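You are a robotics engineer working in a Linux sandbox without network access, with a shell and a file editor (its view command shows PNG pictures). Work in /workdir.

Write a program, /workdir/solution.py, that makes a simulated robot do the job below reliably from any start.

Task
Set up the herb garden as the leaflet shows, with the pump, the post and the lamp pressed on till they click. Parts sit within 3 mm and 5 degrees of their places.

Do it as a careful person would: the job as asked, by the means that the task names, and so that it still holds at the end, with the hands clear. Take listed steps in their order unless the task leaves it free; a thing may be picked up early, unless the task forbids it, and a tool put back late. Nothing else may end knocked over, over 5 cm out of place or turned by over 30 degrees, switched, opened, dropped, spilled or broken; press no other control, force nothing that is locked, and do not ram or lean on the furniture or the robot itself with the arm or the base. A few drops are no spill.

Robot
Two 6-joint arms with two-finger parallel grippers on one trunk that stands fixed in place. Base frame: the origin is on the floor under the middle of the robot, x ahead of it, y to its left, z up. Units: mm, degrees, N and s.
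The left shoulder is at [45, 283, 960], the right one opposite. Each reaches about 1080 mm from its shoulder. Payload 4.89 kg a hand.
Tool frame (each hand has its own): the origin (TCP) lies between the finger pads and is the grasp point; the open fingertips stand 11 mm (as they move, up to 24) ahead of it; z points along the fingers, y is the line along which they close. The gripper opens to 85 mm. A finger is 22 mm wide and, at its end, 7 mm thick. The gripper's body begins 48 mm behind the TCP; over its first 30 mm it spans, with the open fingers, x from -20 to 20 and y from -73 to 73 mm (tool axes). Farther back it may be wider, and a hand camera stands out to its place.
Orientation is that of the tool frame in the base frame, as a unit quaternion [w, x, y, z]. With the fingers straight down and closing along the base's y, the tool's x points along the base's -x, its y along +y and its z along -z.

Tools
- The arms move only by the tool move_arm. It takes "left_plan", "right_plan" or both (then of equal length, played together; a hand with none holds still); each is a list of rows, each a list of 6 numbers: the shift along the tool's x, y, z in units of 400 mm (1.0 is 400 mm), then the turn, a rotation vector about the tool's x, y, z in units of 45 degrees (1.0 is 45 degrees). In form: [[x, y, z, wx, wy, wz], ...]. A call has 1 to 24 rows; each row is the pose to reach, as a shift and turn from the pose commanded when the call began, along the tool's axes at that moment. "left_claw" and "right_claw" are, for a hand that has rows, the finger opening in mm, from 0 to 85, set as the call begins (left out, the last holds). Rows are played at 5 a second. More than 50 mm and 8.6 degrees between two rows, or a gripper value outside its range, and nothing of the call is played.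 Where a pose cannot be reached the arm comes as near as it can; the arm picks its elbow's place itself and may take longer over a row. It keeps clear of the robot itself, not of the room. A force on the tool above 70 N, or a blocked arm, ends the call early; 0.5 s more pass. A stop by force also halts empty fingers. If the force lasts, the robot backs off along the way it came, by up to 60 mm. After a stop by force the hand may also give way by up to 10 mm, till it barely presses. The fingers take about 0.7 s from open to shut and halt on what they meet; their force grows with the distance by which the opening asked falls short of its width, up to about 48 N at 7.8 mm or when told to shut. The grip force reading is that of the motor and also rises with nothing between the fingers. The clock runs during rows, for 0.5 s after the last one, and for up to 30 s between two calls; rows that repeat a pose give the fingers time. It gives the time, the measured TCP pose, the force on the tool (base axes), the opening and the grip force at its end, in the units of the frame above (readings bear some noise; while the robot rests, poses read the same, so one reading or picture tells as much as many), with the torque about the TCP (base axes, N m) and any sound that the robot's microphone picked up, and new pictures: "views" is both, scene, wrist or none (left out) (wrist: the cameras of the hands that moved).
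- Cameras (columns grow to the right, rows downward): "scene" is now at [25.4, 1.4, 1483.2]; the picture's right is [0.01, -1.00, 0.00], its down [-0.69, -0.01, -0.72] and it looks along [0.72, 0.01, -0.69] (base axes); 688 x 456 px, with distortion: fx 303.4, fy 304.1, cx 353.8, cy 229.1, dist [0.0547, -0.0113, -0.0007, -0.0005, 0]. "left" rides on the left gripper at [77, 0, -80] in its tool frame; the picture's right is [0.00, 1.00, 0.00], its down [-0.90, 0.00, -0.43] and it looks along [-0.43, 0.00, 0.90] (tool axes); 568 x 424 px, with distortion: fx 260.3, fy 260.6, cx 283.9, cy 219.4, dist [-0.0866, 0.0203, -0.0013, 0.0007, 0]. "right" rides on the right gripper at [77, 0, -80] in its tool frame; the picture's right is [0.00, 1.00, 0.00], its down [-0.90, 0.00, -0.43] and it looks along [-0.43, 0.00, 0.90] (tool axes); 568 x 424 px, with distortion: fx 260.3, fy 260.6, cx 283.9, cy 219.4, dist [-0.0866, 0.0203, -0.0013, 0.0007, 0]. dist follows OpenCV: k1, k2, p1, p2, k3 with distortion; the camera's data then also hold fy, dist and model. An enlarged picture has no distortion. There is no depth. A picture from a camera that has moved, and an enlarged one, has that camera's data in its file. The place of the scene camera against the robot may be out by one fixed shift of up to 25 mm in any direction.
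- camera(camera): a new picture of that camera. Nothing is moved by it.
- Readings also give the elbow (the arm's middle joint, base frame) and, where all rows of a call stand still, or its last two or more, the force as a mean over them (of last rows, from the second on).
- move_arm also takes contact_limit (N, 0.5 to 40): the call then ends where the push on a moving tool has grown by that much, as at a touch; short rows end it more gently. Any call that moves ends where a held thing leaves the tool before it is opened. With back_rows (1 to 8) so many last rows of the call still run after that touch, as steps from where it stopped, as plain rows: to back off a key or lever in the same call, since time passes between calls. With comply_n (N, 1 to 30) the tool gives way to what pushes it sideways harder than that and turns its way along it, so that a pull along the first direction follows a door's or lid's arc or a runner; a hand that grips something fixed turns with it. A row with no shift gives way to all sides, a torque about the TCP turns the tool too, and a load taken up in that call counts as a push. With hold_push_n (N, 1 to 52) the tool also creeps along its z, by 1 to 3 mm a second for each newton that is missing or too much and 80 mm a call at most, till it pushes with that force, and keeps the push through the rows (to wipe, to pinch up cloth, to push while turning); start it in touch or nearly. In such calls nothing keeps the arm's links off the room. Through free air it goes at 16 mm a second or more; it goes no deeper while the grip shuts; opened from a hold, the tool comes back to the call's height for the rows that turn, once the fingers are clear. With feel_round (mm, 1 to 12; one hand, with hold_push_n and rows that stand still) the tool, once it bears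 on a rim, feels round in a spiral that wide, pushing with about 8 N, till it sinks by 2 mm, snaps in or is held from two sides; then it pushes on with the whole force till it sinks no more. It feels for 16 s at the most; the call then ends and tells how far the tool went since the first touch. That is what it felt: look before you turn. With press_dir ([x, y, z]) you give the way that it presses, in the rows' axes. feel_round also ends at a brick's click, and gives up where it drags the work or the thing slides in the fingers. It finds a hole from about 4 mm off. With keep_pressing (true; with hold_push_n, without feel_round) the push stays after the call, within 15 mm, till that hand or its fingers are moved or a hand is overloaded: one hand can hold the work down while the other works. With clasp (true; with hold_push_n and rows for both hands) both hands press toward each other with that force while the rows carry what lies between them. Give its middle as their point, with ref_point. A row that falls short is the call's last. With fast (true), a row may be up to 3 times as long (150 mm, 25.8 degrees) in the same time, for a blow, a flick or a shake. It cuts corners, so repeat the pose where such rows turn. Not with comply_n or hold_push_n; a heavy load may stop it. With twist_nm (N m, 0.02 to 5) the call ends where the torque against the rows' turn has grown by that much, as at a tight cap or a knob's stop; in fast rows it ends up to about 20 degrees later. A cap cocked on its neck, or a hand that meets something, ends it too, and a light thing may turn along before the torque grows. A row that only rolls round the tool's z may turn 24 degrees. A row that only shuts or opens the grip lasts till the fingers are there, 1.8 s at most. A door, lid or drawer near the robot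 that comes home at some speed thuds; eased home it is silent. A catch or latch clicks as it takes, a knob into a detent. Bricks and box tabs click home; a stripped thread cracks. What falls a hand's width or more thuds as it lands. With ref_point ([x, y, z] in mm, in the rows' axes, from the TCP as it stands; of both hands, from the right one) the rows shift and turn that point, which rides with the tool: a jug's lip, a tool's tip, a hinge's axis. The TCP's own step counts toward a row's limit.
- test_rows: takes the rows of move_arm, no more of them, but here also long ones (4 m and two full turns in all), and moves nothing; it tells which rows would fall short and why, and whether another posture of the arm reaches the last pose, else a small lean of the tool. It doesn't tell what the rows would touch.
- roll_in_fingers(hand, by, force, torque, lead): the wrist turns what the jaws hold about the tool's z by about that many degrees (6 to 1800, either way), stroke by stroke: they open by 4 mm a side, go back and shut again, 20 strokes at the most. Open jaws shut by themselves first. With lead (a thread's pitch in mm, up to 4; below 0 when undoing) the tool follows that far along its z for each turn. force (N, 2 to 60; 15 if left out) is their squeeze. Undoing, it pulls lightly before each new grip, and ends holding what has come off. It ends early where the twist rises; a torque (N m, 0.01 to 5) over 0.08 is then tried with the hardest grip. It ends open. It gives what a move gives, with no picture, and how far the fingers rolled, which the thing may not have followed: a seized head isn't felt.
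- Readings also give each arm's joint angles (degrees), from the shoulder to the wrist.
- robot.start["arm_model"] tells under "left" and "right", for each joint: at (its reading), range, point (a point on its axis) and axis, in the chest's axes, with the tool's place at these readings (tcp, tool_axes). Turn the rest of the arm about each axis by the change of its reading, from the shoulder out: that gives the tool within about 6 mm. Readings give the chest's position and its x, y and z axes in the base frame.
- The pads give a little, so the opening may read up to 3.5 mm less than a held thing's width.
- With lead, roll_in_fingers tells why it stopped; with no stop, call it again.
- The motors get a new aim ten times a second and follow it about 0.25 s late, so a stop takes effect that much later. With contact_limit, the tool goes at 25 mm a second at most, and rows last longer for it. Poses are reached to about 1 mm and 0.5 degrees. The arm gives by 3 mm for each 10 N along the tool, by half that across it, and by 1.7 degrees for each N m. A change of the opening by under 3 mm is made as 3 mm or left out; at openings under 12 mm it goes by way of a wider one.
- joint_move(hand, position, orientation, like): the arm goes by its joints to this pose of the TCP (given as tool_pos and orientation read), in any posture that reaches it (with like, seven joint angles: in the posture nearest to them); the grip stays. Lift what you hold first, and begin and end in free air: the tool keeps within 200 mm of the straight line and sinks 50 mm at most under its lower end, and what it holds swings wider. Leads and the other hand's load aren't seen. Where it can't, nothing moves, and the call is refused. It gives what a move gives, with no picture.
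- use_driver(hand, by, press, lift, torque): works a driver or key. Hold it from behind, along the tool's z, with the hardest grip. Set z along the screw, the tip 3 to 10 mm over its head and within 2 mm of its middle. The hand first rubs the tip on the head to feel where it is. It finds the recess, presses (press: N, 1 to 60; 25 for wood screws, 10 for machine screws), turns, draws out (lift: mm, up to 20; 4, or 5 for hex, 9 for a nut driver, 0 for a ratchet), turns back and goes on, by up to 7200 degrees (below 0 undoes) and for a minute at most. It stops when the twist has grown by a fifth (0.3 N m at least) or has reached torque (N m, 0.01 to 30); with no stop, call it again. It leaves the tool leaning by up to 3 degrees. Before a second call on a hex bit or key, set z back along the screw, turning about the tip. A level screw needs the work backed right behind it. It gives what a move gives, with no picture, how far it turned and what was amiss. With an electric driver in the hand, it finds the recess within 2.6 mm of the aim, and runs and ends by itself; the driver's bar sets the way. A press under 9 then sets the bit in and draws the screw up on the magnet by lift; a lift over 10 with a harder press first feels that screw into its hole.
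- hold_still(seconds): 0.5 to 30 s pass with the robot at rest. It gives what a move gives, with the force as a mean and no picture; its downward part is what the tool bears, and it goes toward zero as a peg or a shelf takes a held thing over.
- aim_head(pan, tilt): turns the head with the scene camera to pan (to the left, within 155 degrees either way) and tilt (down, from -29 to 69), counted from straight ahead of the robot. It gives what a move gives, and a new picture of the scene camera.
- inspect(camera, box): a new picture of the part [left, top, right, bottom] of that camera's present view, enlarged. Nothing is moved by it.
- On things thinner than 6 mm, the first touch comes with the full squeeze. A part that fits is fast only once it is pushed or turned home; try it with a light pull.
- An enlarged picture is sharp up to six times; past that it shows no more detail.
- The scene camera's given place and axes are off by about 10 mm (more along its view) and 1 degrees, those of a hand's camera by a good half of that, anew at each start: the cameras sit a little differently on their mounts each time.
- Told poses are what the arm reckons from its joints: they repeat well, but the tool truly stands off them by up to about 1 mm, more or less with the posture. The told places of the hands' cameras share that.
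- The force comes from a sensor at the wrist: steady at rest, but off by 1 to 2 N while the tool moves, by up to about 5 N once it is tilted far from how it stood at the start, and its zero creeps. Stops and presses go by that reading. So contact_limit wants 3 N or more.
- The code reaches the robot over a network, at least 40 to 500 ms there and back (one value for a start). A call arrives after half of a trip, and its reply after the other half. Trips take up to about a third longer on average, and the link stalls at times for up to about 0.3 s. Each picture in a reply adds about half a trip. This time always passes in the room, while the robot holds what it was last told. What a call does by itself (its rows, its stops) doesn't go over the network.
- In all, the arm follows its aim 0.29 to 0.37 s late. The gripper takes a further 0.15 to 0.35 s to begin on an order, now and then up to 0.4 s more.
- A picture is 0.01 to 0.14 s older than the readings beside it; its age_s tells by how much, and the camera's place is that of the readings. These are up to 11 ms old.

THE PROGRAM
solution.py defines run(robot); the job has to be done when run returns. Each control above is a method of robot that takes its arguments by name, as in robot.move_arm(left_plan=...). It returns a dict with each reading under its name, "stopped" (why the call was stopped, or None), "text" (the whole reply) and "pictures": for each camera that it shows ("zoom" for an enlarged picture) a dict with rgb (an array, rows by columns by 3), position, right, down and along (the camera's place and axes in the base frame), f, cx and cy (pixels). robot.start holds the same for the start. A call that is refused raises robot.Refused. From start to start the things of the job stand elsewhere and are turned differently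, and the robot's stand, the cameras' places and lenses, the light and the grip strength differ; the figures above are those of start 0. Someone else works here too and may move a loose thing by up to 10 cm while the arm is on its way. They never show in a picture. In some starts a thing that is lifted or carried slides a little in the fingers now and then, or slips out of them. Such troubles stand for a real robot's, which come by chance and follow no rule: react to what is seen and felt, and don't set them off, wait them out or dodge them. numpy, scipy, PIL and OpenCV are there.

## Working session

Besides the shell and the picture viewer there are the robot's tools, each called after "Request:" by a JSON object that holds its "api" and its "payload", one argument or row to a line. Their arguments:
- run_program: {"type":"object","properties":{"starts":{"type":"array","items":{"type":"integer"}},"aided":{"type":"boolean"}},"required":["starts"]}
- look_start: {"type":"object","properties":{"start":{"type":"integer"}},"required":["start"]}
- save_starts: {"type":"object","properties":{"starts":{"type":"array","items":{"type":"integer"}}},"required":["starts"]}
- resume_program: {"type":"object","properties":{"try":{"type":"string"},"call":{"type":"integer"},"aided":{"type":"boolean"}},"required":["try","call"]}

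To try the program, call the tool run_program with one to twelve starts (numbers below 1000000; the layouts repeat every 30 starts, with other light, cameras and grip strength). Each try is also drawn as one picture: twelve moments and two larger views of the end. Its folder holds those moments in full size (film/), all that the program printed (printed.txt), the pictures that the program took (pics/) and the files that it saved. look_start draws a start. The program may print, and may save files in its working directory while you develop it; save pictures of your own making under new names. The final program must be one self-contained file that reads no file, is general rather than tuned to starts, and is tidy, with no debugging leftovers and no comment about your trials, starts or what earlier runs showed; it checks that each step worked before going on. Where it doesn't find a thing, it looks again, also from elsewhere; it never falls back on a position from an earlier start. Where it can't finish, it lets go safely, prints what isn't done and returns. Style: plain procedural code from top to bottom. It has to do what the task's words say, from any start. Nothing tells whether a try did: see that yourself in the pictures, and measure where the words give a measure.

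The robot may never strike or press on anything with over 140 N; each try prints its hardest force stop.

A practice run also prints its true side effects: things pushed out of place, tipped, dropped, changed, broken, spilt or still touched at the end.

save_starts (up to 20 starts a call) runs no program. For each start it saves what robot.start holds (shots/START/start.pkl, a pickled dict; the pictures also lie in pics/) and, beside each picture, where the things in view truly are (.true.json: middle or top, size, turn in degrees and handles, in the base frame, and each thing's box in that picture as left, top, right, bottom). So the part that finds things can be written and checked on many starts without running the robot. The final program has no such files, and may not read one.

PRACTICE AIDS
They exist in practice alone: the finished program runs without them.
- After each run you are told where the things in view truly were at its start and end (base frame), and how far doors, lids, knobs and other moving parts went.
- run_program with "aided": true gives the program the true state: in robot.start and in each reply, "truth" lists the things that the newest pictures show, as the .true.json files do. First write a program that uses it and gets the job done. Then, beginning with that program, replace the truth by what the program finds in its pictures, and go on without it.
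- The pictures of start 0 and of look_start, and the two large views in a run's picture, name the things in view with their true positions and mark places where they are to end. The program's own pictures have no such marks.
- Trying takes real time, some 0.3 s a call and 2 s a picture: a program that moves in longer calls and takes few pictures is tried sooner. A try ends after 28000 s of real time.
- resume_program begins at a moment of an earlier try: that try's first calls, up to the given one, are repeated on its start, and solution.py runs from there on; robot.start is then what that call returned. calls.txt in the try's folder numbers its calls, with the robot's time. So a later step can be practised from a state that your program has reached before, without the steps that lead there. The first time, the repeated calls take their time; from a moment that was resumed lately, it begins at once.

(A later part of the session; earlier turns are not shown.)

```bash
cd /workdir && cat src/d_things.py src/e_find.py
```

```text
# ---------------------------------------------------------------- the things
# Tank, deck and lamp share their axes when assembled: x along the tank, y toward the socket.
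# Their origins lie in the middle of the rim, of the plate's top and of the lamp bar's top.
# A round part and the post have their origin in the middle of the foot.

LEVEL = {'tank': 824.2, 'deck': 754.5, 'rack': 748.2, 'card': 735.}
SOCKET = np.array([0., 80., 0.])
HOLDER = shift(0, 90, -13)      # the post in the rack
HOLES = [(-85, 24), (0, 24), (85, 24), (-42.5, -26), (42.5, -26)]
FILL_HOLE = (103, -30)
PLACE = {'pump': (-100.3, -27.4, -81.8), 'deck': (0, 0, 4.5), 'post': (0, 80, -34.2), 'lamp': (0, 0, 180.3)}    # in the tank
SUNK = {'green': 48, 'yellow': 48, 'plug': 44, 'dome': 0, 'cap': 12}                                  # below the deck's top
BASKET = [(9.7, 0), (13.5, 48), (17, 48), (17, 57.5)]
PROFILE = {'green': BASKET, 'yellow': BASKET,
           'plug': [(6.3, 0), (7.75, 1.8), (10.3, 44), (10.3, 64)],
           'dome': [(20, 0), (19.6, 23), (18.6, 27.5), (16.7, 31), (13, 33.5), (8, 35)],
           'cap': [(7.4, 0), (9.4, 3), (9.8, 12), (15, 12), (15, 14), (12.5, 14.5), (12.5, 27.5)],
           'pump': [(17, 0), (17, 39.5), (14, 41), (14, 66), (12, 68)]}
MARKS = {'green': [(12, 58)], 'yellow': [(12, 58)], 'plug': [], 'dome': [(18.6, 0)], 'cap': [], 'pump': [(17, 27), (12, 68)]}
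BLOCKS = {'lamp': [((0, 0, -6), (119.5, 24.5, 5.5)), ((0, 58, -8), (15.6, 33.5, 6.5)), ((0, 80, -24.2), (16, 12, 9.7))],
          'post': [((0, 0, 190), (10, 6, 10)), ((0, 0, 105), (10, 6, 75)), ((0, 0, 16.5), (10, 6, 13.5))]}
SOCKET_TOP = np.vstack([frame(SOCKET, 10.2, 6.2, 0, 2), line((-18, 93, 0), (18, 93, 0), 3)]
                       + [line((x, 68, 0), (x, 93, 0), 3) for x in (-18, 18)])
FLAT = {'tank': np.vstack([frame((0, 0, 0), 135, 65, 15), frame((0, 0, 0), 132, 62, 12), SOCKET_TOP]),
        'socket': SOCKET_TOP, 'seat': ring(PLACE['pump'], 20, 56),
        'deck': np.vstack([frame((0, 0, 0), 135, 65, 15, 8), ring(FILL_HOLE + (0,), 10.2)] + [ring(h + (0,), 13.75) for h in HOLES]),
        'rack': np.vstack([frame((0, 0, 0), 140, 125, 0, 8), ring((-108, 90, 0), 10.3, 12)]
                          + [ring((x, y, 0), r, 8) for x in range(-108, 109, 54) for y, r in ((-95, 12), (-40, 9))]),
        'card': frame((0, 0, 0), 145, 145, 0, 8)}
# Boxes (centre, half sides, corner radius) that the hands keep clear of.
BULK = {'tank': [((0, y, -47), (135, 1.5, 47)) for y in (-63.5, 63.5)] + [((x, 0, -47), (1.5, 65, 47)) for x in (-133.5, 133.5)]
        + [((0, 79, -47), (18, 14, 47)), ((0, 0, -90), (135, 65, 4))],
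        'deck': [((0, 0, -6), (120, 50, 6), 15), ((0, -26, 8.7), (6, 19, 8.7))],
        'rack': [((0, 0, -9), (140, 125, 9)), ((0, 90, 11), (17, 13, 11)), ((100, 90, 5), (0, 0, 5), 6)],
        'card': [((0, 0, -2), (145, 145, 2))],
        'leaflet': [((148, 0, -30), (152, 214, 34))],
        'corner': [((0, -1020, 0), (3000, 1000, 3000))], **BLOCKS}
# Tops on which a small part may come to rest: half sides and height.
TOPS = {'rack': (140, 125, 0), 'card': (145, 145, 0), 'tank': (132, 62, -88), 'deck': (135, 65, 0)}


def size_of(kind):
    """Largest radius and height of a round part."""
    return np.max(PROFILE[kind], 0)


def middle_of(kind, T):
    """The point by which a thing is looked at."""
    return apply(T, (0, 0, size_of(kind)[1] / 2 if kind in PROFILE else 170 * (kind == 'post')))


def sight_lines(rows, eye):
    return rows[:, None, :3] + unit(eye - rows[:, :3])[:, None] * np.r_[1, 2:70:2.][:, None]


def round_outline(kind, eye):
    """The edges of a round part that show from an eye in its own frame."""
    radii, heights = np.transpose(PROFILE[kind])
    corners = np.vstack([(0, 0), PROFILE[kind], (0, heights[-1])])
    normals = unit(np.diff(corners, axis=0))[:, ::-1] * [1, -1]
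    across = ring(0, 1, 28)[:, :3] @ eye
    facing = normals[:, :1] * (across - corners[:-1, :1]) + normals[:, 1:] * (eye[2] - corners[:-1, 1:]) > 0
    rows = [ring((0, 0, z), r, 28) for r, z in MARKS[kind]]
    for k, (r, z) in enumerate(PROFILE[kind]):
        sharp = normals[k, 0] * normals[k + 1, 1] - normals[k, 1] * normals[k + 1, 0] > .9
        rows.append(ring((0, 0, z), r, 28)[(facing[k] != facing[k + 1]) | (sharp & facing[k])])
        cosine = (r - normals[k + 1, 1] * (eye[2] - z) / max(normals[k + 1, 0], 1e-6)) / (norm(eye[:2]) + 1e-6)
        if abs(cosine) < 1 and k + 1 < len(radii) and heights[k + 1] > z + 2:
            for angle in np.arctan2(eye[1], eye[0]) + np.arccos(cosine) * np.array([1, -1]):
                ends = [(a * np.cos(angle), a * np.sin(angle), b) for a, b in corners[k + 1:k + 3]]
                rows.append(line(*ends, 3))
    rows = np.vstack(rows)
    rays = sight_lines(rows, eye)
    return rows[(norm(rays[..., :2], axis=2) > np.interp(rays[..., 2], heights, radii, 0, 0) - .3).all(1)]


def block_outline(kind, eye):
    """The edges of a thing made of boxes that show from an eye in its own frame."""
    rows = []
    for centre, half in BLOCKS[kind]:
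        for axis in range(3):
            for signs in grid((-1, 1), (-1, 1)):
                rows.append(line(*(centre + np.insert(signs, axis, end) * half for end in (-1, 1)), min(half[axis] / 4, 4)))
    rows = np.vstack(rows)
    solids = [solid(np.eye(4), *block) for block in BLOCKS[kind]]
    return rows[gaps(sight_lines(rows, eye), solids).min(1) > -.1]


def flat_outline(kind, eye):
    """The edges of a top; for the tank also the pump's seat, for the deck also the plate's lower edges."""
    rows = FLAT[kind]
    if kind in ('tank', 'seat'):
        seat = FLAT['seat']
        at_rim = seat[:, :3] + (eye - seat[:, :3]) * (seat[:, 2:3] / (seat[:, 2:3] - eye[2]))
        seat = seat[(np.abs(at_rim[:, :2]) < (130, 60)).all(1)]
        return seat if kind == 'seat' else np.vstack([rows, seat])
    if kind == 'deck':
        border = frame((0, 0, -4), 135, 65, 15, 8)
        outward = border[:, :2] - np.clip(border[:, :2], (-120, -50), (120, 50))
        return np.vstack([rows, border[(unit(outward) * (eye - border[:, :3])[:, :2]).sum(1) > .2 * eye[2]]])
    return rows


def outline_of(kind):
    shape = flat_outline if kind in FLAT else round_outline if kind in PROFILE else block_outline
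    return lambda eye: shape(kind, eye)


def moved(outline, T):
    """An outline as it appears in a frame in which the thing has the pose T."""
    def rows_from(eye):
        rows = outline(apply(inv(T), eye))
        return np.c_[apply(T, rows[:, :3]), rows[:, 3:] @ T[:3, :3].T]
    return rows_from


def bodies_of(kind, T):
    """Convex bodies, as arrays of points, that cover a thing."""
    if kind in PROFILE:
        return [apply(T, np.vstack([ring((0, 0, z), r, 16)[:, :3] for r, z in PROFILE[kind]]))]
    return [apply(T, box[0] + grid(*[(-1, 1)] * 3) * np.add(box[1], [*box[2:] * 2, 0, 0, 0][:3])) for box in BULK[kind]]


def solids_of(kind, T):
    if kind in PROFILE:
        radius, height = size_of(kind)
        return [solid(T, (0, 0, height / 2), (0, 0, height / 2), radius)]
    return [solid(T, *box) for box in BULK[kind]]


def balls_of(kind, T):
    """Balls (x, y, z, radius) that fill out a thing."""
    if kind in PROFILE:
        radius, height = size_of(kind)
        points = np.vstack([ring((0, 0, z), radius - 4, 8)[:, :3] for z in np.linspace(4, height - 4, 4)])
    else:
        reaches = [np.maximum(np.add(box[1], [*box[2:] * 2, 0, 0, 0][:3]) - 4, 0) for box in BULK[kind]]
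        points = np.vstack([box[0] + grid(*[np.linspace(-r, r, int(r / 22 + 1.9)) for r in reach])
                            for box, reach in zip(BULK[kind], reaches)])
    return np.c_[apply(T, points), np.full(len(points), 4)]


def load_balls(hand):
    return balls_of(HELD[hand]['kind'], HELD[hand]['pose']) if hand in HELD else np.empty((0, 4))


def known(*kinds, fitted=None):
    return [thing for thing in THINGS if (thing['kind'] in kinds or not kinds) and fitted in (None, thing['fitted'])]


def where(kind):
    return known(kind)[0]['pose']


def forget(things):
    THINGS[:] = [thing for thing in THINGS if not any(thing is other for other in things)]


def note(kind, T, fitted=False):
    THINGS.append({'kind': kind, 'pose': T, 'fitted': fitted})
    return THINGS[-1]


def obstacles(but=()):
    """What the hands have to keep clear of, but for some things; the table comes first."""
    solids = [solid(np.eye(4), (0, 0, TABLE - 50), (3000, 3000, 50 if known('rack') else 260))]
    return solids + [box for thing in THINGS if not any(thing is other for other in but)
                     for box in solids_of(thing['kind'], thing['pose'])]


def surroundings(hand):
    """The obstacles and the other hand."""
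    return obstacles() + [solid(tool(OTHER[hand]), (20, 0, -125), (50, 30, 135), 45)]

# ---------------------------------------------------------------- finding things

def ramp(values, low, high):
    return np.clip((values - low) / (high - low), 0, 1)


def learn_colours(pictures):
    """Take the bare table's colour as the reference for a camera."""
    logs = np.log(np.concatenate([p['rgb'][::4, ::4].reshape(-1, 3) for p in pictures]) + 6)
    logs = logs[logs[:, 0] - logs[:, 2] > .2]
    wood = np.median(logs[logs.mean(1) > np.median(logs.mean(1))], 0)
    WOOD[pictures[0]['hand']] = wood - wood.mean()


def likeness(picture, kind):
    """For each pixel, from 0 to 1, how well its colour suits a kind of thing."""
    if not picture['maps']:
        r, g, b = np.moveaxis(cv2.GaussianBlur(np.log(picture['rgb'] + 6), (0, 0), 1) - WOOD[picture['hand']], 2, 0)
        blue, green, light = b - r, g - (r + b) / 2, (r + g + b) / 3
        light = light - np.nanpercentile(np.r_[light[::4, ::4].ravel(), 0], 75)
        grey = ramp(blue, .65, .5) * ramp(green, .16, .08)
        maps = {'green': ramp(green, .07, .18) * ramp(green + .45 * blue, .1, .2),
                'yellow': ramp(blue, -.12, -.3) * ramp(green + .25 * blue, -.03, .03) * ramp(green + .45 * blue, .2, .1),
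                'plug': ramp(light, -.75, -1.1) * ramp(blue, .05, -.05) * ramp(green, .1, .03),
                'dome': grey * ramp(blue + 3.9 * green, .05, .13) * ramp(blue, -.05, .03) * ramp(light, -1.2, -.8),
                'cap': ramp(blue, .6, 1),
                'pump': np.maximum(ramp(blue, .5, .8), ramp(blue, 0, .12) * ramp(light, -.55, -.85)) * ramp(green, .1, .03),
                'post': ramp(blue, -.4, -.7) * ramp(green + .25 * blue, -.05, -.15),
                'lamp': grey * ramp(blue, .06, .14) * ramp(light, -.3, -.05),
                'leaflet': ramp(blue, .1, .2) * ramp(light, -1.1, -.7),
                'table': ramp(blue, .2, .12) * ramp(light, -1.2, -.8)}
        deck = np.isnan(without(picture, known('deck'))['rgb'][..., 0]) & np.isfinite(green)
        if deck.any():      # against the deck, a dome shows only by a tinge of green
            maps['dome'][deck] *= ramp(green[deck] - np.percentile(green[deck], 30), .012, .026)
        picture['maps'] = {name: values.astype('f4') for name, values in maps.items()}
    return picture['maps'][kind]


def scan(layer, template, attitudes, low, high, cell):
    """Slide a template over an area in each attitude. Returns the locally best poses and their scores, best first.

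    layer(points) rates a level grid of points; template(attitude) gives points and their weights.
    """
    templates = [template(A) for A in attitudes]
    edge = int(max(np.abs(points[:, :2]).max() for points, _ in templates) / cell) + 2
    nx, ny = ((np.array(high) - low) / cell).astype(int) + 1
    floor = grid(np.arange(-edge, nx + edge), np.arange(-edge, ny + edge), [0]).reshape(nx + 2 * edge, -1, 3) * cell + [*low, 0]
    layers, best, which = {}, np.full((nx, ny), -9.), np.zeros((nx, ny), int)
    for k, (points, weights) in enumerate(templates):
        total = 0
        for (i, j, z), weight in zip(np.round(points / [cell, cell, 4]).astype(int) + [edge, edge, 0], weights.tolist()):
            if z not in layers:
                layers[z] = layer(floor + 4 * z * UP)
            total = total + weight * layers[z][i:i + nx, j:j + ny]
        which[total.real > best] = k
        best = np.maximum(best, total.real)
    peaks = np.argwhere(best == ndimage.maximum_filter(best, int(24 / cell) | 1))
    peaks = sorted(peaks.tolist(), key=lambda p: -best[p[0], p[1]])[:30]
    return [(shift(low[0] + i * cell, low[1] + j * cell, 0) @ attitudes[which[i, j]], best[i, j]) for i, j in peaks]


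def votes(pictures, kind):
    """A layer function: how well the pictures agree that points have the colour of a kind."""
    def layer(points):
        values = np.array([sample(likeness(p, kind), project(p, points)) for p in pictures])
        return ((np.nansum(values, 0) / np.maximum(np.isfinite(values).sum(0), min(len(pictures), 1.3))) ** 2).astype('f4')
    return layer


def region(inside, outside):
    weights = np.r_[np.full(len(inside), 1 / len(inside)), np.full(len(outside), -1 / len(outside))]
    return lambda A: (apply(A, np.vstack([inside[:, :3], outside[:, :3]])), weights)


def find_flat(pictures, kind, low, high, level=None):
    """The pose of the tank, deck, rack or card, from the directions of edges in the plane of its top."""
    def layer(points):
        total = 0
        for p in pictures:
            view = cv2.GaussianBlur(sample(p['soft'], project(p, points)), (0, 0), .6)
            slope = np.nan_to_num(np.gradient(view, axis=0) + 1j * np.gradient(view, axis=1))
            double = (slope ** 2).sum(2)
            total = total + double / (np.abs(double) + .04)
        return ndimage.gaussian_filter(total / len(pictures), .7).astype('c8')

    def template(A):
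        rows = FLAT[kind][::2]
        tangents = rows[:, 3:] @ A[:3, :3].T
        return apply(A, rows[:, :3]), -(tangents[:, 0] - 1j * tangents[:, 1]) ** 2 / len(rows)

    found = scan(layer, template, [flat((level or LEVEL[kind]) * UP, yaw) for yaw in range(0, 360, 3)], low, high, 3)
    starts = [T @ turn('z', angle) for T, _ in found[:3] for angle in (0, 180)]
    return best_fit(pictures, kind, starts, (FREE, FREE, 2, 1, 1, FREE) if kind == 'deck' else LEVELLED)


def best_fit(pictures, kind, starts, slack, reaches=(6, 4, 3, 2, 1.5)):
    fits = [refine(pictures, T, outline_of(kind), slack, reaches) for T in starts]
    scores = [support(pictures, T, outline_of(kind)) for T in fits]
    return fits[np.argmax(scores)], max(scores)


def find_lamp(pictures, low, high):
    inside = np.vstack([grid(range(-110, 111, 20), (-14, 14), [-4]), grid((-7, 7), (38, 53, 68, 83), [-4])])
    outside = np.vstack([grid(range(-110, 111, 20), [-37], [-8]), grid((-105, -80, -55, -32, 32, 55, 80, 105), [37], [-8]),
                         grid((-131, 131), (-12, 12), [-8]), grid((-30, 30), (55, 70, 85), [-8])])
    rests = [(752, 15), (761, 8), (772, 0)]
    attitudes = [flat(z * UP, yaw) @ turn('x', tilt) for yaw in range(0, 360, 4) for z, tilt in rests]
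    found = scan(votes(pictures, 'lamp'), region(inside, outside), attitudes, low, high, 4)
    starts = [flat((*T[:2, 3], z), yaw_of(T)) @ turn('x', tilt) @ turn('y', roll)
              for T, _ in found[:1] for z, tilt in rests for roll in (-6, 0, 6)]
    return best_fit(pictures, 'lamp', starts, [FREE] * 3 + [8] * 3, (9, 7, 5, 4, 3, 2, 1.5))


def find_post(pictures, low, high):
    """The post: in its holder, or lying with its orange top at the likeliest spot."""
    starts = [where('rack') @ HOLDER]
    for level in (TABLE + 8, LEVEL['rack'] + 8):
        top = scan(votes(pictures, 'post'), region(ring(0, 5, 6), ring(0, 22, 12)), [pose(level * UP)], low, high, 2.5)[0][0]
        lying = [top @ turn('z', yaw) @ turn('y', 90) @ turn('z', roll) @ shift(0, 0, -190) for yaw in range(0, 360, 5) for roll in (0, 90)]
        starts += sorted(lying, key=lambda T: -support([coarser(p, T[:3, 3], .4) for p in pictures], T, outline_of('post')))[:4]
    return best_fit(pictures, 'post', starts, (6, 6, 6, 3, 3, 3), (9, 7, 5, 4, 3, 2, 1.5))


def find_leaflet(pictures, low, high):
    inside, outside = (frame((148, 0, 0), 148 + k, 210 + k, 0, 35) for k in (-7, 9))
    attitudes = [flat((TABLE + 3) * UP, yaw) @ turn('y', -62) for yaw in range(-45, 46, 3)]
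    return scan(votes(pictures, 'leaflet'), region(inside, outside), attitudes, low, high, 6)[0]


def find_corner(pictures):
    """The front right corner of the table."""
    bare = votes(pictures, 'table')(grid(range(450, 1000, 5), range(-750, 250, 5), [TABLE]).reshape(110, 200, 3)) > .3
    front = 450 + 5 * np.argmax(bare[:, 70:].mean(1) > .3)
    return shift(front, -750 + 5 * np.argmax(bare[50:].mean(0) > .3), TABLE)


def levels_at(spot):
    """The heights at which a small part near a spot may rest."""
    levels, covered = [], False
    for thing in known(*TOPS):
        T, top = thing['pose'], TOPS[thing['kind']]
        beyond = (np.abs(apply(inv(T), (*spot, T[2, 3]))[:2]) - top[:2]).max()
        levels += [round(T[2, 3] + top[2])] * bool(beyond < 15)
        covered = covered or beyond < -25
    seat = apply(where('tank'), PLACE['pump'])
    levels += [round(seat[2] + 3)] * bool(norm(spot - seat[:2]) < 30)
    return sorted(levels + [TABLE] * (not covered))


def attitudes_of(kind, level):
    """The ways in which a round part can rest on a level, in groups; each has its middle over the origin."""
    height = size_of(kind)[1]
    tilt = {'green': 81.4, 'yellow': 81.4, 'plug': 87, 'cap': 101}.get(kind, 90)
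    axle = max(r * np.sin(np.radians(tilt)) - (z - height / 2) * np.cos(np.radians(tilt)) for r, z in PROFILE[kind])
    ways = [(0, height / 2), (180, height / 2), (tilt, axle)]
    if abs(level - LEVEL['rack']) < 4 and kind not in ('dome', 'pump'):
        ways += [(0, height / 2 - 13)]
    if level == TABLE and kind == 'pump':
        ways += [(68, 27), (114, 27)]
    return [[flat((level + z) * UP, yaw) @ turn('y', tilt) @ shift(0, 0, -height / 2)
             for yaw in range(0, 360, 15 if tilt % 180 else 360)] for tilt, z in ways]


def contrast(pictures, kind, T):
    """How much more the colour of a kind shows just inside a round part's outline than around it."""
    hull, total = bodies_of(kind, T)[0], np.zeros(4)
    for p in pictures:
        corners = cv2.convexHull(project(p, hull))[:, 0]
        lengths = np.r_[0, np.cumsum(norm(corners - np.roll(corners, -1, 0), axis=1))]
        border = np.transpose([np.interp(np.linspace(0, lengths[-1], 41), lengths, np.r_[c, c[0]]) for c in corners.T])
        outward = unit(np.diff(border, axis=0))[:, ::-1] * [1, -1] * p['f'] / norm(camera(p)[:3, 3] - T[:3, 3])
        inner, outer = (sample(likeness(p, kind), (border[1:] + border[:-1]) / 2 + k * outward) for k in (-3.5, 3))
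        total += [np.nansum(inner), np.isfinite(inner).sum(), np.nansum(outer), np.isfinite(outer).sum()]
    return total[0] / max(total[1], 30) - total[2] / max(total[3], 30)


def belief(pictures, kind, T):
    return (support(pictures, T, outline_of(kind)) + contrast(pictures, kind, T)) / 2


def in_garden(T):
    return (np.abs(apply(inv(where('tank')), T[:3, 3]) + 20 * UP) < (135, 65, 80)).all()


def settle(pictures, kind, T, reaches=(4, 3, 2, 1.5)):
    """Fit a round part that stands or lies near a pose; in the garden it may be perched on something."""
    slack = (2, 4, 4, 8, 4) if abs(T[2, 2]) < .95 else (4, 4, 3, 3, 3) if in_garden(T) else (4, 4, 1, .5, .5)
    return refine(pictures, T, outline_of(kind), (*slack, FIXED), reaches)


def find_round(pictures, kind, low, high, count):
    """The likeliest parts of a round kind in an area, as (pose, belief), best first."""
    radius, height = size_of(kind)
    inside = np.vstack([ring((0, 0, z), np.interp(z, *np.transpose(PROFILE[kind])[::-1]) - 4, 6)
                        for z in np.linspace(5, height - 5, 4)])
    outside = np.vstack([ring((0, 0, z), radius + 6, 10) for z in (4, height / 2, height - 4)]
                        + [ring((0, 0, z), radius / 2, 3) for z in (-7, height + 7)])
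    layer, template = votes(pictures, kind), region(inside, outside)
    levels = {level for spot in grid(*np.linspace(low, high, 7).T) for level in levels_at(spot)}
    attitudes = [A for level in levels for group in attitudes_of(kind, level) for A in group[::2]]
    found = []
    for rough, score in scan(layer, template, attitudes, low, high, 2.5)[:2 * count + 2]:
        spot = middle_of(kind, rough)[:2]
        if score < .1:
            break
        starts = [scan(layer, template, half, spot - 16, spot + 16, 2)[0][0] for level in levels_at(spot)
                  for group in attitudes_of(kind, level) for half in (group[:12], group[12:]) if half]
        fits = [settle(pictures, kind, T) for T in starts]
        best = middle_of(kind, max(fits, key=lambda T: belief(pictures, kind, T)))
        fits += [settle(pictures, kind, shift(*best[:2], T[2, 3])) for T in starts if T[2, 2] > .99]
        beliefs = [belief(pictures, kind, T) + .04 * (T[2, 2] > .95) for T in fits]
        found.append((settle(pictures, kind, fits[np.argmax(beliefs)]), max(beliefs)))
    found.sort(key=lambda fit: -fit[1])
    return [(T, score) for k, (T, score) in enumerate(found)
            if all(norm(middle_of(kind, T) - middle_of(kind, U)) > 1.8 * radius for U, _ in found[:k])]
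```

```bash
cd /workdir && cat src/f_hold.py src/g_see.py
```

```text
# ---------------------------------------------------------------- choosing holds

SQUEEZE = {'green': 4, 'yellow': 4, 'plug': 5.5, 'dome': 2.2, 'cap': 6}     # all else is held with full force
SLANTS = (0, 12, -12, 24, -24, 36, -36)
# Heights on a round part: of the fingertips in a hold from the top (and their rise with its slant), of holds from the side.
TIPS = {'green': (47.5, 4), 'yellow': (47.5, 4), 'plug': (48, 4), 'dome': (8, 6), 'cap': (16, 7), 'pump': (49, 4)}
WAISTS = {'green': (20, 52), 'yellow': (20, 52), 'plug': (22, 50), 'dome': (11, 18), 'cap': (0, 26), 'pump': (17, 56)}
# How far over its place a thing is lined up, and how far over it the hand arrives and takes a first look.
HOVER = {'green': 58, 'yellow': 58, 'plug': 63, 'dome': 20, 'cap': 20, 'pump': 22, 'deck': 22, 'post': 48, 'lamp': 28, 'tank': 12}
ARRIVAL = dict({kind: height + 20 for kind, height in HOVER.items()}, pump=90, post=63)


def round_pinches(kind, way):
    """Ways to pinch a round part: height on its axis, depth of the fingertips, width, slant, and roll of the jaws."""
    def width_at(*heights):
        return 2 * np.interp(heights, *np.transpose(PROFILE[kind])[::-1]).max()

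    if way == 'top':
        tips, rise = TIPS[kind]
        return [(tips + rise * np.tan(np.radians(abs(s))), 0, width_at(tips + 5), s, 0) for s in SLANTS]
    if way == 'foot':
        return [(11 if kind == 'cap' else 14, 0, width_at(10), 180 + s, 0) for s in SLANTS]
    radius, height = size_of(kind)
    rows = [(height / 2, min(radius - 4, 9), height, 90, roll) for roll in (90, -90)]
    for waist in WAISTS[kind]:
        for slant in range(42, 127, 12):
            lean = np.radians(abs(90 - slant))
            width = width_at(*np.linspace(waist - 11 - 20 * (slant > 90), waist + 10 + 20 * (slant < 70), 20))
            depth = min((width / 2 - 3 - 11 * np.sin(lean)) / np.cos(lean), 9)
            rows += [(waist, depth, width, sign * slant, 0) for sign in (1, -1)]
    return rows


@lru_cache(None)
def holds(kind, way='top'):
    """All holds on a thing from its top, side or foot: tool poses in its frame, widths, and how awkward they are."""
    if kind in PROFILE:
        rows = [((0, 0, height), depth, width, yaw, slant, roll)
                for height, depth, width, slant, roll in round_pinches(kind, way) for yaw in range(0, 360, 15)]
    elif way == 'side' and kind == 'post':
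        rows = [((0, 0, 110), depth - abs(s) / 6, width, yaw + flip, side + s, 0)
                for depth, width, yaw in ((7, 12, 0), (3.5, 20, 90)) for flip in (0, 180) for s in SLANTS for side in (90, -90)]
    else:
        pinches = {'tank': [((0, 77.5, -15), 12, 31, 0)],
                   'deck': [((0, -26, 10), 6, 12, 90), ((0, -26, 10), 6, 38, 0)],
                   'post': [((0, 0, 188), 12, 12, 0), ((0, 0, 188), 12, 20, 90)],
                   'lamp': [((0, y, -8), 9, 32, 90) for y in (76, 52)]}[kind]
        rows = [(point, depth - abs(s) / 8, width, yaw + flip, s, 0) for point, depth, width, yaw in pinches
                for flip in (0, 180) for s in SLANTS if kind != 'post' or s > -20]     # the post's foot has to stay in view
    tools = np.array([pose(point) @ pointing_down(yaw, slant) @ shift(0, 0, depth - fingertip(width)) @ turn('z', roll)
                      for point, depth, width, yaw, slant, roll in rows])
    widths, slants = (np.array([row[k] for row in rows], float) for k in (2, 4))
    awkward = np.abs((slants + 45) % 90 - 45)
    if kind in PROFILE and way == 'side':       # it should allow passing the part on, or else standing it on the table
        balls = gripper_balls(widths[-1])
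        stands = (tools[:, 2, :3] @ balls[:, :3].T + tools[:, 2, 3:] - balls[:, 3] - 5 * (balls[:, 3] > 10)).min(1) > 2
        passes = np.repeat([passable(kind, *hold) for hold in zip(tools[::24], widths[::24])], 24)
        awkward = np.select([passes, stands & (np.abs(slants) < 75)], [.7 * awkward + 15 * (tools[:, 2, 0] > 0), 35], 80)
    if kind == 'lamp':
        awkward += 14 * (tools[:, 1, 0] < 0) + np.array([6 * (row[0][1] < 70) for row in rows])
    return tools, widths, awkward


def hands_apart(kind, giving, width):
    """For each hold from the top, the gap between that hand and one that holds the thing already."""
    tools, widths, _ = holds(kind)
    mine, theirs = np.vstack([gripper_balls(width), gripper_balls(width + 14)]), gripper_balls(widths[0] + 14)
    return np.array([(norm(apply(hold, theirs[:, :3])[:, None] - apply(giving, mine[:, :3]), axis=2) - theirs[:, 3:] - mine[:, 3]).min()
                     for hold in tools])


def passable(kind, giving, width):
    """Whether a hold leaves the top of a thing free for the other hand."""
    if kind not in PROFILE:
        return kind == 'post'
    low = apply(giving, (0, 0, fingertip(width) - 6))[2] < size_of(kind)[1] / 2 - 3
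    return low and hands_apart(kind, giving, width)[holds(kind)[2] < 20].max() > 5


def symmetries(kind):
    """The turns of a thing about its own axis that make no difference."""
    return np.array([turn('z', yaw) for yaw in range(0, 360, 15 if kind in PROFILE else 180 if kind == 'post' else 360)])


def raised(poses, height):
    lifted = np.array(poses)
    lifted[..., 2, 3] += height
    return lifted


def backed(poses, distance):
    """Tool poses drawn back from a hold: as nearly upward as the jaws allow."""
    jaws = poses[..., :3, 1]
    result = np.array(poses)
    result[..., :3, 3] += distance * unit(UP - jaws * jaws[..., 2:])
    return result


def room_at(hand, poses, width, spread, solids, floor=0):
    """Clearance, up to 8 mm, of a hand on its way down to each pose; -50 where it cannot get there."""
    room = np.where(reachable(hand, poses, 4) & reachable(hand, backed(poses, 65), 0), 8., -50)
    for distance, grip in [(0, width), (0, width + spread)] + [(d, width + spread) for d in (6, 20, 40, 65)]:
        live = room > -12
        if live.any():
            gap = clearance(hand, backed(poses[live], max(distance, floor)), gripper_balls(grip), solids)
            room[live] = np.minimum(room[live], gap + (6 + 4 * np.minimum(gap, 0)) * (distance + floor == 0))
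    return room


def view_of(target, poses, solids):
    """How clear, up to 15 mm, the camera's line of sight to a target is from each tool pose."""
    eyes = (poses @ DRAWN_MOUNT)[:, :3, 3]
    return gaps(target + unit(eyes - target)[:, None] * np.arange(30, 150, 8)[:, None], solids).min(1).clip(0, 15)


def least_strain(hand, kind, places, tools, awkward):
    """For each place of a thing, the awkwardness of the easiest of some holds that reaches it."""
    options = (symmetries(kind)[:, None] @ tools).reshape(-1, 4, 4)
    poses = (raised(places, ARRIVAL[kind] + 5)[:, None] @ options).reshape(-1, 4, 4)
    possible = reachable(hand, poses, 8, 165).reshape(len(places), -1)
    return np.where(possible, np.resize(awkward, len(options)), 99).min(1)


def placeable(hand, kind, place, tools, widths):
    """For each hold, the clearance with which the hand can best put the thing in its place."""
    if kind in PROFILE and len(tools) > 24:
        return np.repeat(placeable(hand, kind, place, tools[::24], widths[::24]), 24)
    return np.array([placings(hand, kind, place, hold, width)[1].max() for hold, width in zip(tools, widths)])


def placings(hand, kind, place, hold, width):
    """The tool poses that put a held thing in its place, and the clearance of each."""
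    poses = place @ symmetries(kind) @ hold
    room = room_at(hand, poses, width, 8, obstacles(known(kind, fitted=False)), 12)
    return poses, np.where(reachable(hand, raised(poses, ARRIVAL[kind]), 3), room, -50)


def way_up(T):
    return 'top' if T[2, 2] > .8 else 'foot' if T[2, 2] < -.8 else 'side'


def hold_options(hand, thing, place=None):
    """Holds on a thing where it lies, with their widths, finger spreads and merits."""
    kind, T, way = thing['kind'], thing['pose'], way_up(thing['pose'])
    tools, widths, awkward = holds(kind, way)
    poses = T @ tools
    lean = angle_between(poses[:, :3, 2], -UP)
    merit = -.003 * np.abs(wrist_spin(hand, poses))
    if kind in PROFILE and way == 'side':
        merit -= .1 * awkward + .03 * lean + .06 * np.abs(angle_between(poses[:, :3, 1], UP) - 90) + 100 * (lean > 57)
    else:
        merit -= .1 * np.maximum(awkward, lean) + 100 * (lean > 42) + 1.5 * (tools[:, 2, 0] > 0) * (way == 'side')
    if place is not None and way == 'top':      # a round part can be set down and taken anew
        merit += np.clip(placeable(hand, kind, place, tools, widths) - 5, -4 if kind in PROFILE else -99, 0) * 2
    for missed in NOW['missed']:
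        merit -= 5 * (np.abs(poses - missed)[:, :3] / (.3, .3, .3, 12) < 1).all((1, 2))
    solids, rooms = obstacles([thing]), np.full((2, len(tools)), -50.)
    merit += .1 * (view_of(middle_of(kind, T), backed(poses, 55), solids) - 15) * (kind in PROFILE)
    for width in set(widths):
        rows = (widths == width) & (merit > -60)
        for k, spread in enumerate((16, 8)):
            rooms[k, rows] = room_at(hand, poses[rows], width, spread, solids) - 2 * k if rows.any() else 0
    rooms += 1.5 * np.minimum(rooms - 3, 0)
    return tools, widths, np.array([16, 8])[rooms.argmax(0)], merit + rooms.max(0)


def fitness(kind, room, slant):
    """How well a hold serves for putting a thing in its place, by the room it leaves there and its slant; 0 at best."""
    return 2 * np.minimum(room - 5, 0) - .5 * np.maximum(slant - (12 if kind == 'pump' else 24), 0)


def well_held(hand, place):
    """Whether the hold on a round part is about as good for fitting it as any."""
    load = HELD[hand]
    kind = load['kind']
    tools, widths, slants = holds(kind)
    room = placings(hand, kind, place, inv(load['pose']), load['width'])[1].max()
    best = fitness(kind, placeable('right', kind, place, tools, widths), slants).max()
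    return fitness(kind, room, angle_between(load['pose'][:3, 2], -UP)) > best - 4


def free_spots(hand, kind):
    """Bare patches of the table, and for parts wider than its holes of the rack, with their merits."""
    front = where('corner')[0, 3]
    spots = grid(np.arange(45, 400, 10) + front, range(-520, 521, 10), [TABLE + 20])
    space = gaps(spots, obstacles()[1:])
    if kind in ('dome', 'pump'):
        inside = (TOPS['rack'][:2] - np.abs(apply(inv(where('rack')), spots)[:, :2])).min(1)
        spots[inside > 0, 2] += LEVEL['rack'] - TABLE
        space = np.where(inside > 0, np.minimum(gaps(spots, obstacles(known('rack'))[1:]), 1.5 * inside), space)
    spare = np.min([arm_model(side, spots + 120 * UP, np.tile(-UP, (len(spots), 1)))[1] for side in (hand, 'right')], 0)
    merit = .15 * np.minimum(space, 70) + .05 * np.minimum(spots[:, 0] - front, 130) + .1 * np.minimum(spare - 20, 0)
    merit -= .01 * norm(spots - tool(hand)[:3, 3], axis=1) + 100 * (space < size_of(kind)[0] + 14)
    for _ in range(14):
        best = merit.argmax()
        yield spots[best] - 20 * UP, merit[best]
        merit[norm(spots - spots[best], axis=1) < 50] = -200


def resting_place(hand):
    """The tool pose that rests a held round part where it can best be taken anew: on its foot, if the hold allows."""
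    load = HELD[hand]
    kind, width, solids, best = load['kind'], load['width'], obstacles(), (-np.inf,)
    for spot, merit in free_spots(hand, kind):
        for group, penalty in zip(attitudes_of(kind, spot[2]), (0, 6, 6)):
            poses = (shift(*spot[:2], 0) @ np.array(group)[:, None] @ symmetries(kind) @ inv(load['pose'])).reshape(-1, 4, 4)
            lean = angle_between(poses[:, :3, 2], -UP)
            poses = poses[lean < lean.min() + .1]
            spins = wrist_spin(hand, np.vstack([poses, [tool(hand)]]))
            totals = merit - penalty - .03 * lean.min() - .004 * np.abs(spins[:-1] - spins[-1]) - 200 * (lean.min() > 76)
            totals += 3 * (room_at(hand, poses, width, 10, solids) - 7).clip(max=0) - 50 * ~reachable(hand, raised(poses, 100), 10, 160)
            for k in np.argsort(-totals)[:1 if len(group) == 1 else 8]:
                if totals[k] > best[0]:
                    anew = hold_options('right', {'kind': kind, 'pose': poses[k] @ load['pose']})[3].max()
                    best = max(best, (totals[k] + 2 * min(anew - 7, 0), poses[k]), key=lambda option: option[0])
    return best[1]

# ---------------------------------------------------------------- keeping track of the things

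COUNT = {'pump': 1, 'cap': 1, 'green': 3, 'yellow': 2, 'plug': 5, 'dome': 5}
AREA = {'right': ((570, -620), (1100, 60)), 'left': ((570, -60), (1100, 620)), 'middle': ((620, -200), (1050, 280))}
CLOSE = (12, 8, 5, 3, 2, 1.5)       # pixels within which edges are sought, round by round


def calibrate(hand):
    """Find the camera's place on the hand against the bright table, and return that picture."""
    for x, y, lean in ((660, 130, -14), (720, 250, -14), (760, 330, -5)):
        travel(hand, shift(x, y * SIDE[hand], 1040) @ pointing_down(0, lean), 85)
        picture = snap(hand, apply(tool(hand), (0, 0, -5)), 150, fingers=True)
        if match_fingers(picture) > .8:
            return blanked(picture, finger_bodies(tool(hand), 85))
    raise RuntimeError('the %s camera does not show its fingers clearly' % hand)


def overview(hand):
    """Pictures of a hand's half of the table; the last one looks toward the leaflet."""
    if hand == 'right':
        middle, views = (810, -255, 750), [(0, 12, 470), (65, 5, 460), (0, -6, 430), (-65, 5, 460)]
    else:
        middle, views = (800, 370, 750), [(0, 12, 450), (60, 5, 430), (-60, 5, 430)]
    pictures = []
    for target, yaw, lean, distance in [(middle, *view) for view in views] + [((980, 40, 830), -20 * SIDE[hand], 35, 520)]:
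        travel(hand, aimed(target, distance, pointing_down(yaw, lean)), 85)
        pictures.append(snap(hand, target, 1.45 * distance))
    return pictures


def adjust_camera(pictures, things):
    """Refine a camera's place on its hand, together with some flat things, till all pictures agree on them."""
    hand, slack = pictures[0]['hand'], np.r_[[.4] * 3 + [1.] * 3, np.tile(LEVELLED, len(things))]
    total = 0 * slack
    for reach in (6, 5, 4, 3, 2, 1.5):
        parts = []
        for p in pictures:
            for k, thing in enumerate(things):
                T, outline = thing['pose'], outline_of(thing['kind'])
                own, offsets, weights = edge_equations(p, T, outline(apply(inv(T), camera(p)[:3, 3])), reach)
                shared = edge_equations(p, p['tool'], moved(outline, inv(p['tool']) @ T)(MOUNT[hand][:3, 3]), reach)[0]
                parts.append((np.c_[shared, np.kron(np.eye(len(things))[k], own)], offsets, .3 * weights))
        step = robust_step(*(np.concatenate(column) for column in zip(*parts)), slack, total, reach)
        total += step
        MOUNT[hand] = inv(motion(step[:6])) @ MOUNT[hand]
        for thing, own in zip(things, step[6:].reshape(-1, 6)):
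            thing['pose'] = thing['pose'] @ motion(own)


def list_parts(pictures, kind, low, high):
    """Renew the list of loose round parts of a kind in an area."""
    forget([t for t in known(kind, fitted=False) if (np.abs(middle_of(kind, t['pose'])[:2] * 2 - low - high) < np.subtract(high, low)).all()])
    for T, score in find_round(pictures, kind, low, high, max(COUNT[kind] - len(known(kind)), 1)):
        others = [box for thing in known(*PROFILE) for box in solids_of(thing['kind'], thing['pose'])]
        if score > .5 and len(known(kind)) < COUNT[kind] and gaps(middle_of(kind, T)[None], others)[0] > 2:
            note(kind, T)


def find_large(pictures, kind, low, high):
    """Renew the pose of the tank, deck, lamp, rack or card; tells whether it was seen clearly."""
    T, score = find_lamp(pictures, low, high) if kind == 'lamp' else find_flat(pictures, kind, low, high)
    forget(known(kind))
    note(kind, T, kind == 'tank')
    return score > .4


def survey():
    note('corner', shift(600, -550, TABLE))
    near, views = {}, {}
    for hand in ('right', 'left'):
        park(OTHER[hand])
        near[hand], views[hand] = calibrate(hand), overview(hand)
        learn_colours(views[hand])
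    right, left = views['right'], views['left']
    where('corner')[:] = find_corner(right + [near['right']])
    find_large(right + left, 'tank', *AREA['middle'])
    find_large(right, 'rack', (650, -430), (950, -130))
    find_large(left, 'card', (650, 200), (950, 560))
    find_large(left, 'deck', (600, 150), (950, 560))
    adjust_camera([near['left']] + left, known('deck', 'card', 'tank'))
    adjust_camera([near['right']] + right, known('rack', 'tank'))
    where('tank')[:] = best_fit(right + left, 'tank', [where('tank')], LEVELLED, CLOSE[2:])[0]
    find_large(left, 'lamp', (720, 150), (1080, 580))
    note('leaflet', find_leaflet([right[-1], left[-1]], (900, -250), (1300, 350))[0])
    note('post', where('rack') @ HOLDER)
    right = [without(p, known('tank', 'leaflet', 'post')) for p in right]
    for kind in COUNT:
        list_parts(right, kind, *AREA['right'])


def make_way(hand):
    """Park the other hand, so that this one has the table to itself."""
    if norm(tool(OTHER[hand])[:3, 3] - rest_of(OTHER[hand])[:3, 3]) > 20:
        park(OTHER[hand])


def seen_near(hand, kind, spot):
    """Look for loose things of a kind around a spot; tells whether one is there."""
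    make_way(hand)
    pictures = look(hand, np.r_[spot[:2], 770], 330, 520, 3)
    pictures = [without(p, known('leaflet') + known('post', *PROFILE, fitted=True)) for p in pictures]
    return seen_in(pictures, kind, spot[:2] - 160, spot[:2] + 160)


def search(hand, kind, spot):
    """Look for loose things of a kind: around a spot, then around the garden, then all over the table."""
    if seen_near(hand, kind, spot) or seen_near(hand, kind, where('tank')[:3, 3]):
        return
    for side in (hand, OTHER[hand]):
        make_way(side)
        if seen_in([without(p, known('tank', 'leaflet')) for p in overview(side)], kind, *AREA[side]):
            return
    if not known(kind, fitted=False):
        raise RuntimeError('no loose %s is to be seen' % kind)


def seen_in(pictures, kind, low, high):
    """Renew what is known of a kind in an area; tells whether a loose one was found there."""
    follow_rack(pictures, low, high)
    if kind in PROFILE:
        before = known(kind)
        list_parts([without(p, known('post')) for p in pictures], kind, low, high)
        return any(all(thing is not old for old in before) for thing in known(kind))
    forget(known(kind))
    if kind == 'post':
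        T, score = find_post(pictures, low, high)
    elif kind == 'lamp':
        T, score = find_lamp(pictures, low, high)
    else:
        T, score = max((find_flat(pictures, kind, low, high, level) for level in (LEVEL['deck'] - 2, LEVEL['tank'] + 8)),
                       key=lambda fit: fit[1])
    if score > .4:
        note(kind, T)
    return score > .4


def follow_rack(pictures, low, high):
    """If the rack has been moved within an area, take that over for it and for all that stood on it."""
    rack = where('rack')
    if (rack[:2, 3] < low).any() or (rack[:2, 3] > high).any():
        return
    T, score = find_flat(pictures, 'rack', rack[:2, 3] - 110, rack[:2, 3] + 110)
    if score > .4 and sum(difference(T, rack)) > 4 and best_fit(pictures, 'rack', [rack], (1, 1, 1, .1, .1, .3))[1] < score - .15:
        change = T @ inv(rack)
        for thing in known('rack', 'post', *PROFILE, fitted=False):
            if (np.abs(apply(inv(rack), thing['pose'][:3, 3])[:2]) < TOPS['rack'][:2]).all():
                thing['pose'] = change @ thing['pose']


def fit_loose(pictures, thing):
    """Fit the pose of a loose thing to close pictures, also end for end; tells whether it is clearly there."""
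    kind, T = thing['kind'], thing['pose']
    if kind in PROFILE:
        pictures = [unhidden(p, thing) for p in pictures]
        middle = pose(middle_of(kind, T))
        starts = [T, T @ shift(0, 0, size_of(kind)[1]) @ turn('x', 180)]
        if way_up(T) == 'side':
            starts.append(middle @ turn('z', 180) @ inv(middle) @ T)
        fits = [settle(pictures, kind, start, CLOSE) for start in starts]
        T = max(fits, key=lambda U: belief(pictures, kind, U) + .03 * (U is fits[0]))
        clear = belief(pictures, kind, T) > (.4 if kind == 'dome' else .55) or support(pictures, T, outline_of(kind)) > .62
        clear = clear and norm(middle_of(kind, T) - middle[:3, 3]) < 8
    else:
        slack = {'deck': (FREE, FREE, 2, 1, 1, FREE), 'lamp': [FREE] * 3 + [8] * 3, 'post': (4, 4, 1, .5, .5, 4)}[kind]
        T, score = best_fit(pictures, kind, [T], slack, CLOSE)
        clear = score > .45
    if clear:
        thing['pose'] = T
    return clear


def move_garden(name, T):
    change = T @ inv(where(name))
    for thing in known(fitted=True):
        thing['pose'] = change @ thing['pose']


def garden_outline(name):
    """The edges of the tank or the deck, with those of the baskets, plugs and cap that sit in it."""
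    parts = [(t['kind'], inv(where(name)) @ t['pose']) for t in known('green', 'yellow', 'plug', 'cap', fitted=True)]
    solids = [box for part in parts for box in solids_of(*part)]

    def rows_from(eye):
        tops = [moved(outline_of(kind), T)(eye) for kind, T in parts]
        rows = np.vstack([flat_outline(name, eye)] + [top[top[:, 2] > 1] for top in tops])
        return rows[gaps(sight_lines(rows, eye)[:, :16], solids).min(1) > -.3]
    return rows_from


def fit_garden(pictures):
    """Fit the garden's pose to pictures of it; tells whether it is clearly there."""
    name = 'deck' if known('deck', fitted=True) else 'tank'
    outline, old = garden_outline(name), where(name)
    clear = [without(p, known('post')) for p in pictures]
    fits = [refine(clear, old, outline, (slack, slack, 1, .1, .1, slack), CLOSE[k:]) for slack, k in ((1, 2), (FREE, 0))]
    score, T = max(((support(clear, T, outline) - .01 * sum(difference(T, old)), T) for T in fits), key=lambda fit: fit[0])
    if score > .45:
        move_garden(name, T)
        if known('post', fitted=True):
            where('post')[:] = refine(pictures, where('post'), outline_of('post'), (.5, .5, .5, .3, .3, .2), CLOSE[2:])
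    return score > .45


def fit_seat(picture, kind):
    """Correct the tank's place by the part of it that is to take a held thing; tells whether that is there."""
    feature = {'pump': 'seat', 'deck': 'tank', 'post': 'socket'}[kind]
    T, score = best_fit([picture], feature, [where('tank')], (.7, .7, .03, .01, .01, .01), CLOSE[1:])
    if score > .4 and kind != 'deck':
        where('tank')[:] = T
    return score > .25


def measure_garden(hand):
    """Take a good look at the garden with the hand that is to work on it, and find it anew if it has been moved."""
    make_way(hand)
    name = 'deck' if known('deck', fitted=True) else 'tank'
    posts = len(known('post', fitted=True))
    for distance in (300, 380, 450):
        centre = where(name)[:3, 3]
        pictures = look(hand, apply(where(name), posts * np.array([0, 50, 80])), distance, 1.4 * distance, 2 + posts)
        if fit_garden(pictures):
            return
        T, score = find_flat(pictures, name, centre[:2] - 160, centre[:2] + 160, centre[2])
        if score > .45:
            move_garden(name, T)
    print('The tank is not to be seen clearly; going by where it last stood.')


def fit_load(picture, trust=.1):
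    """Check the pose of a held thing in the fingers, and change it where another fits better by more than trust."""
    load = HELD[picture['hand']]
    kind = load['kind']
    pads = picture['tool'] @ shift(0, 0, fingertip(load['width']) - 7)
    held = inv(pads) @ picture['tool'] @ load['pose']
    outline = moved(outline_of(kind), held)
    picture = coarser(picture, (pads @ held)[:3, 3], 1.5 if kind in PROFILE else 2.5)

    def fitted(start, slack, reaches):
        T = refine([picture], pads @ start, outline, slack, reaches)
        score = support([picture], T, outline)
        if kind in PROFILE:
            score = (2 * score + contrast([picture], kind, T @ held)) / 3
        return score - .007 * sum(difference(pads, T)), T

    score, T = fitted(np.eye(4), (.5, .3, .3, .2, .4, .2) if kind in PROFILE else (1, .5, .4, .5, 1, 1), (4, 3, 2, 1.5))
    slides, slack = grid((-3, 0, 3), (0, 5), range(-10, 11, 5)), (2, .2, 2, .2, 3, .2)
    if kind == 'dome':      # its tilt does not show
        slides, slack = slides[slides[:, 2] == 0], (2, .2, 2, .2, .3, .2)
    if kind == 'post':      # only its foot matters
        slides, slack = grid([0], [0], range(-16, 17, 2)), (1.5, .3, 1, .4, 2, .5)
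    slid = [fitted(shift(x, 0, z) @ turn('y', pitch), slack, CLOSE[2:]) for x, z, pitch in slides]
    score, T = max([(score + trust, T)] + slid, key=lambda fit: fit[0])
    if score > .35:
        load['pose'] = inv(picture['tool']) @ T @ held
    return score
```

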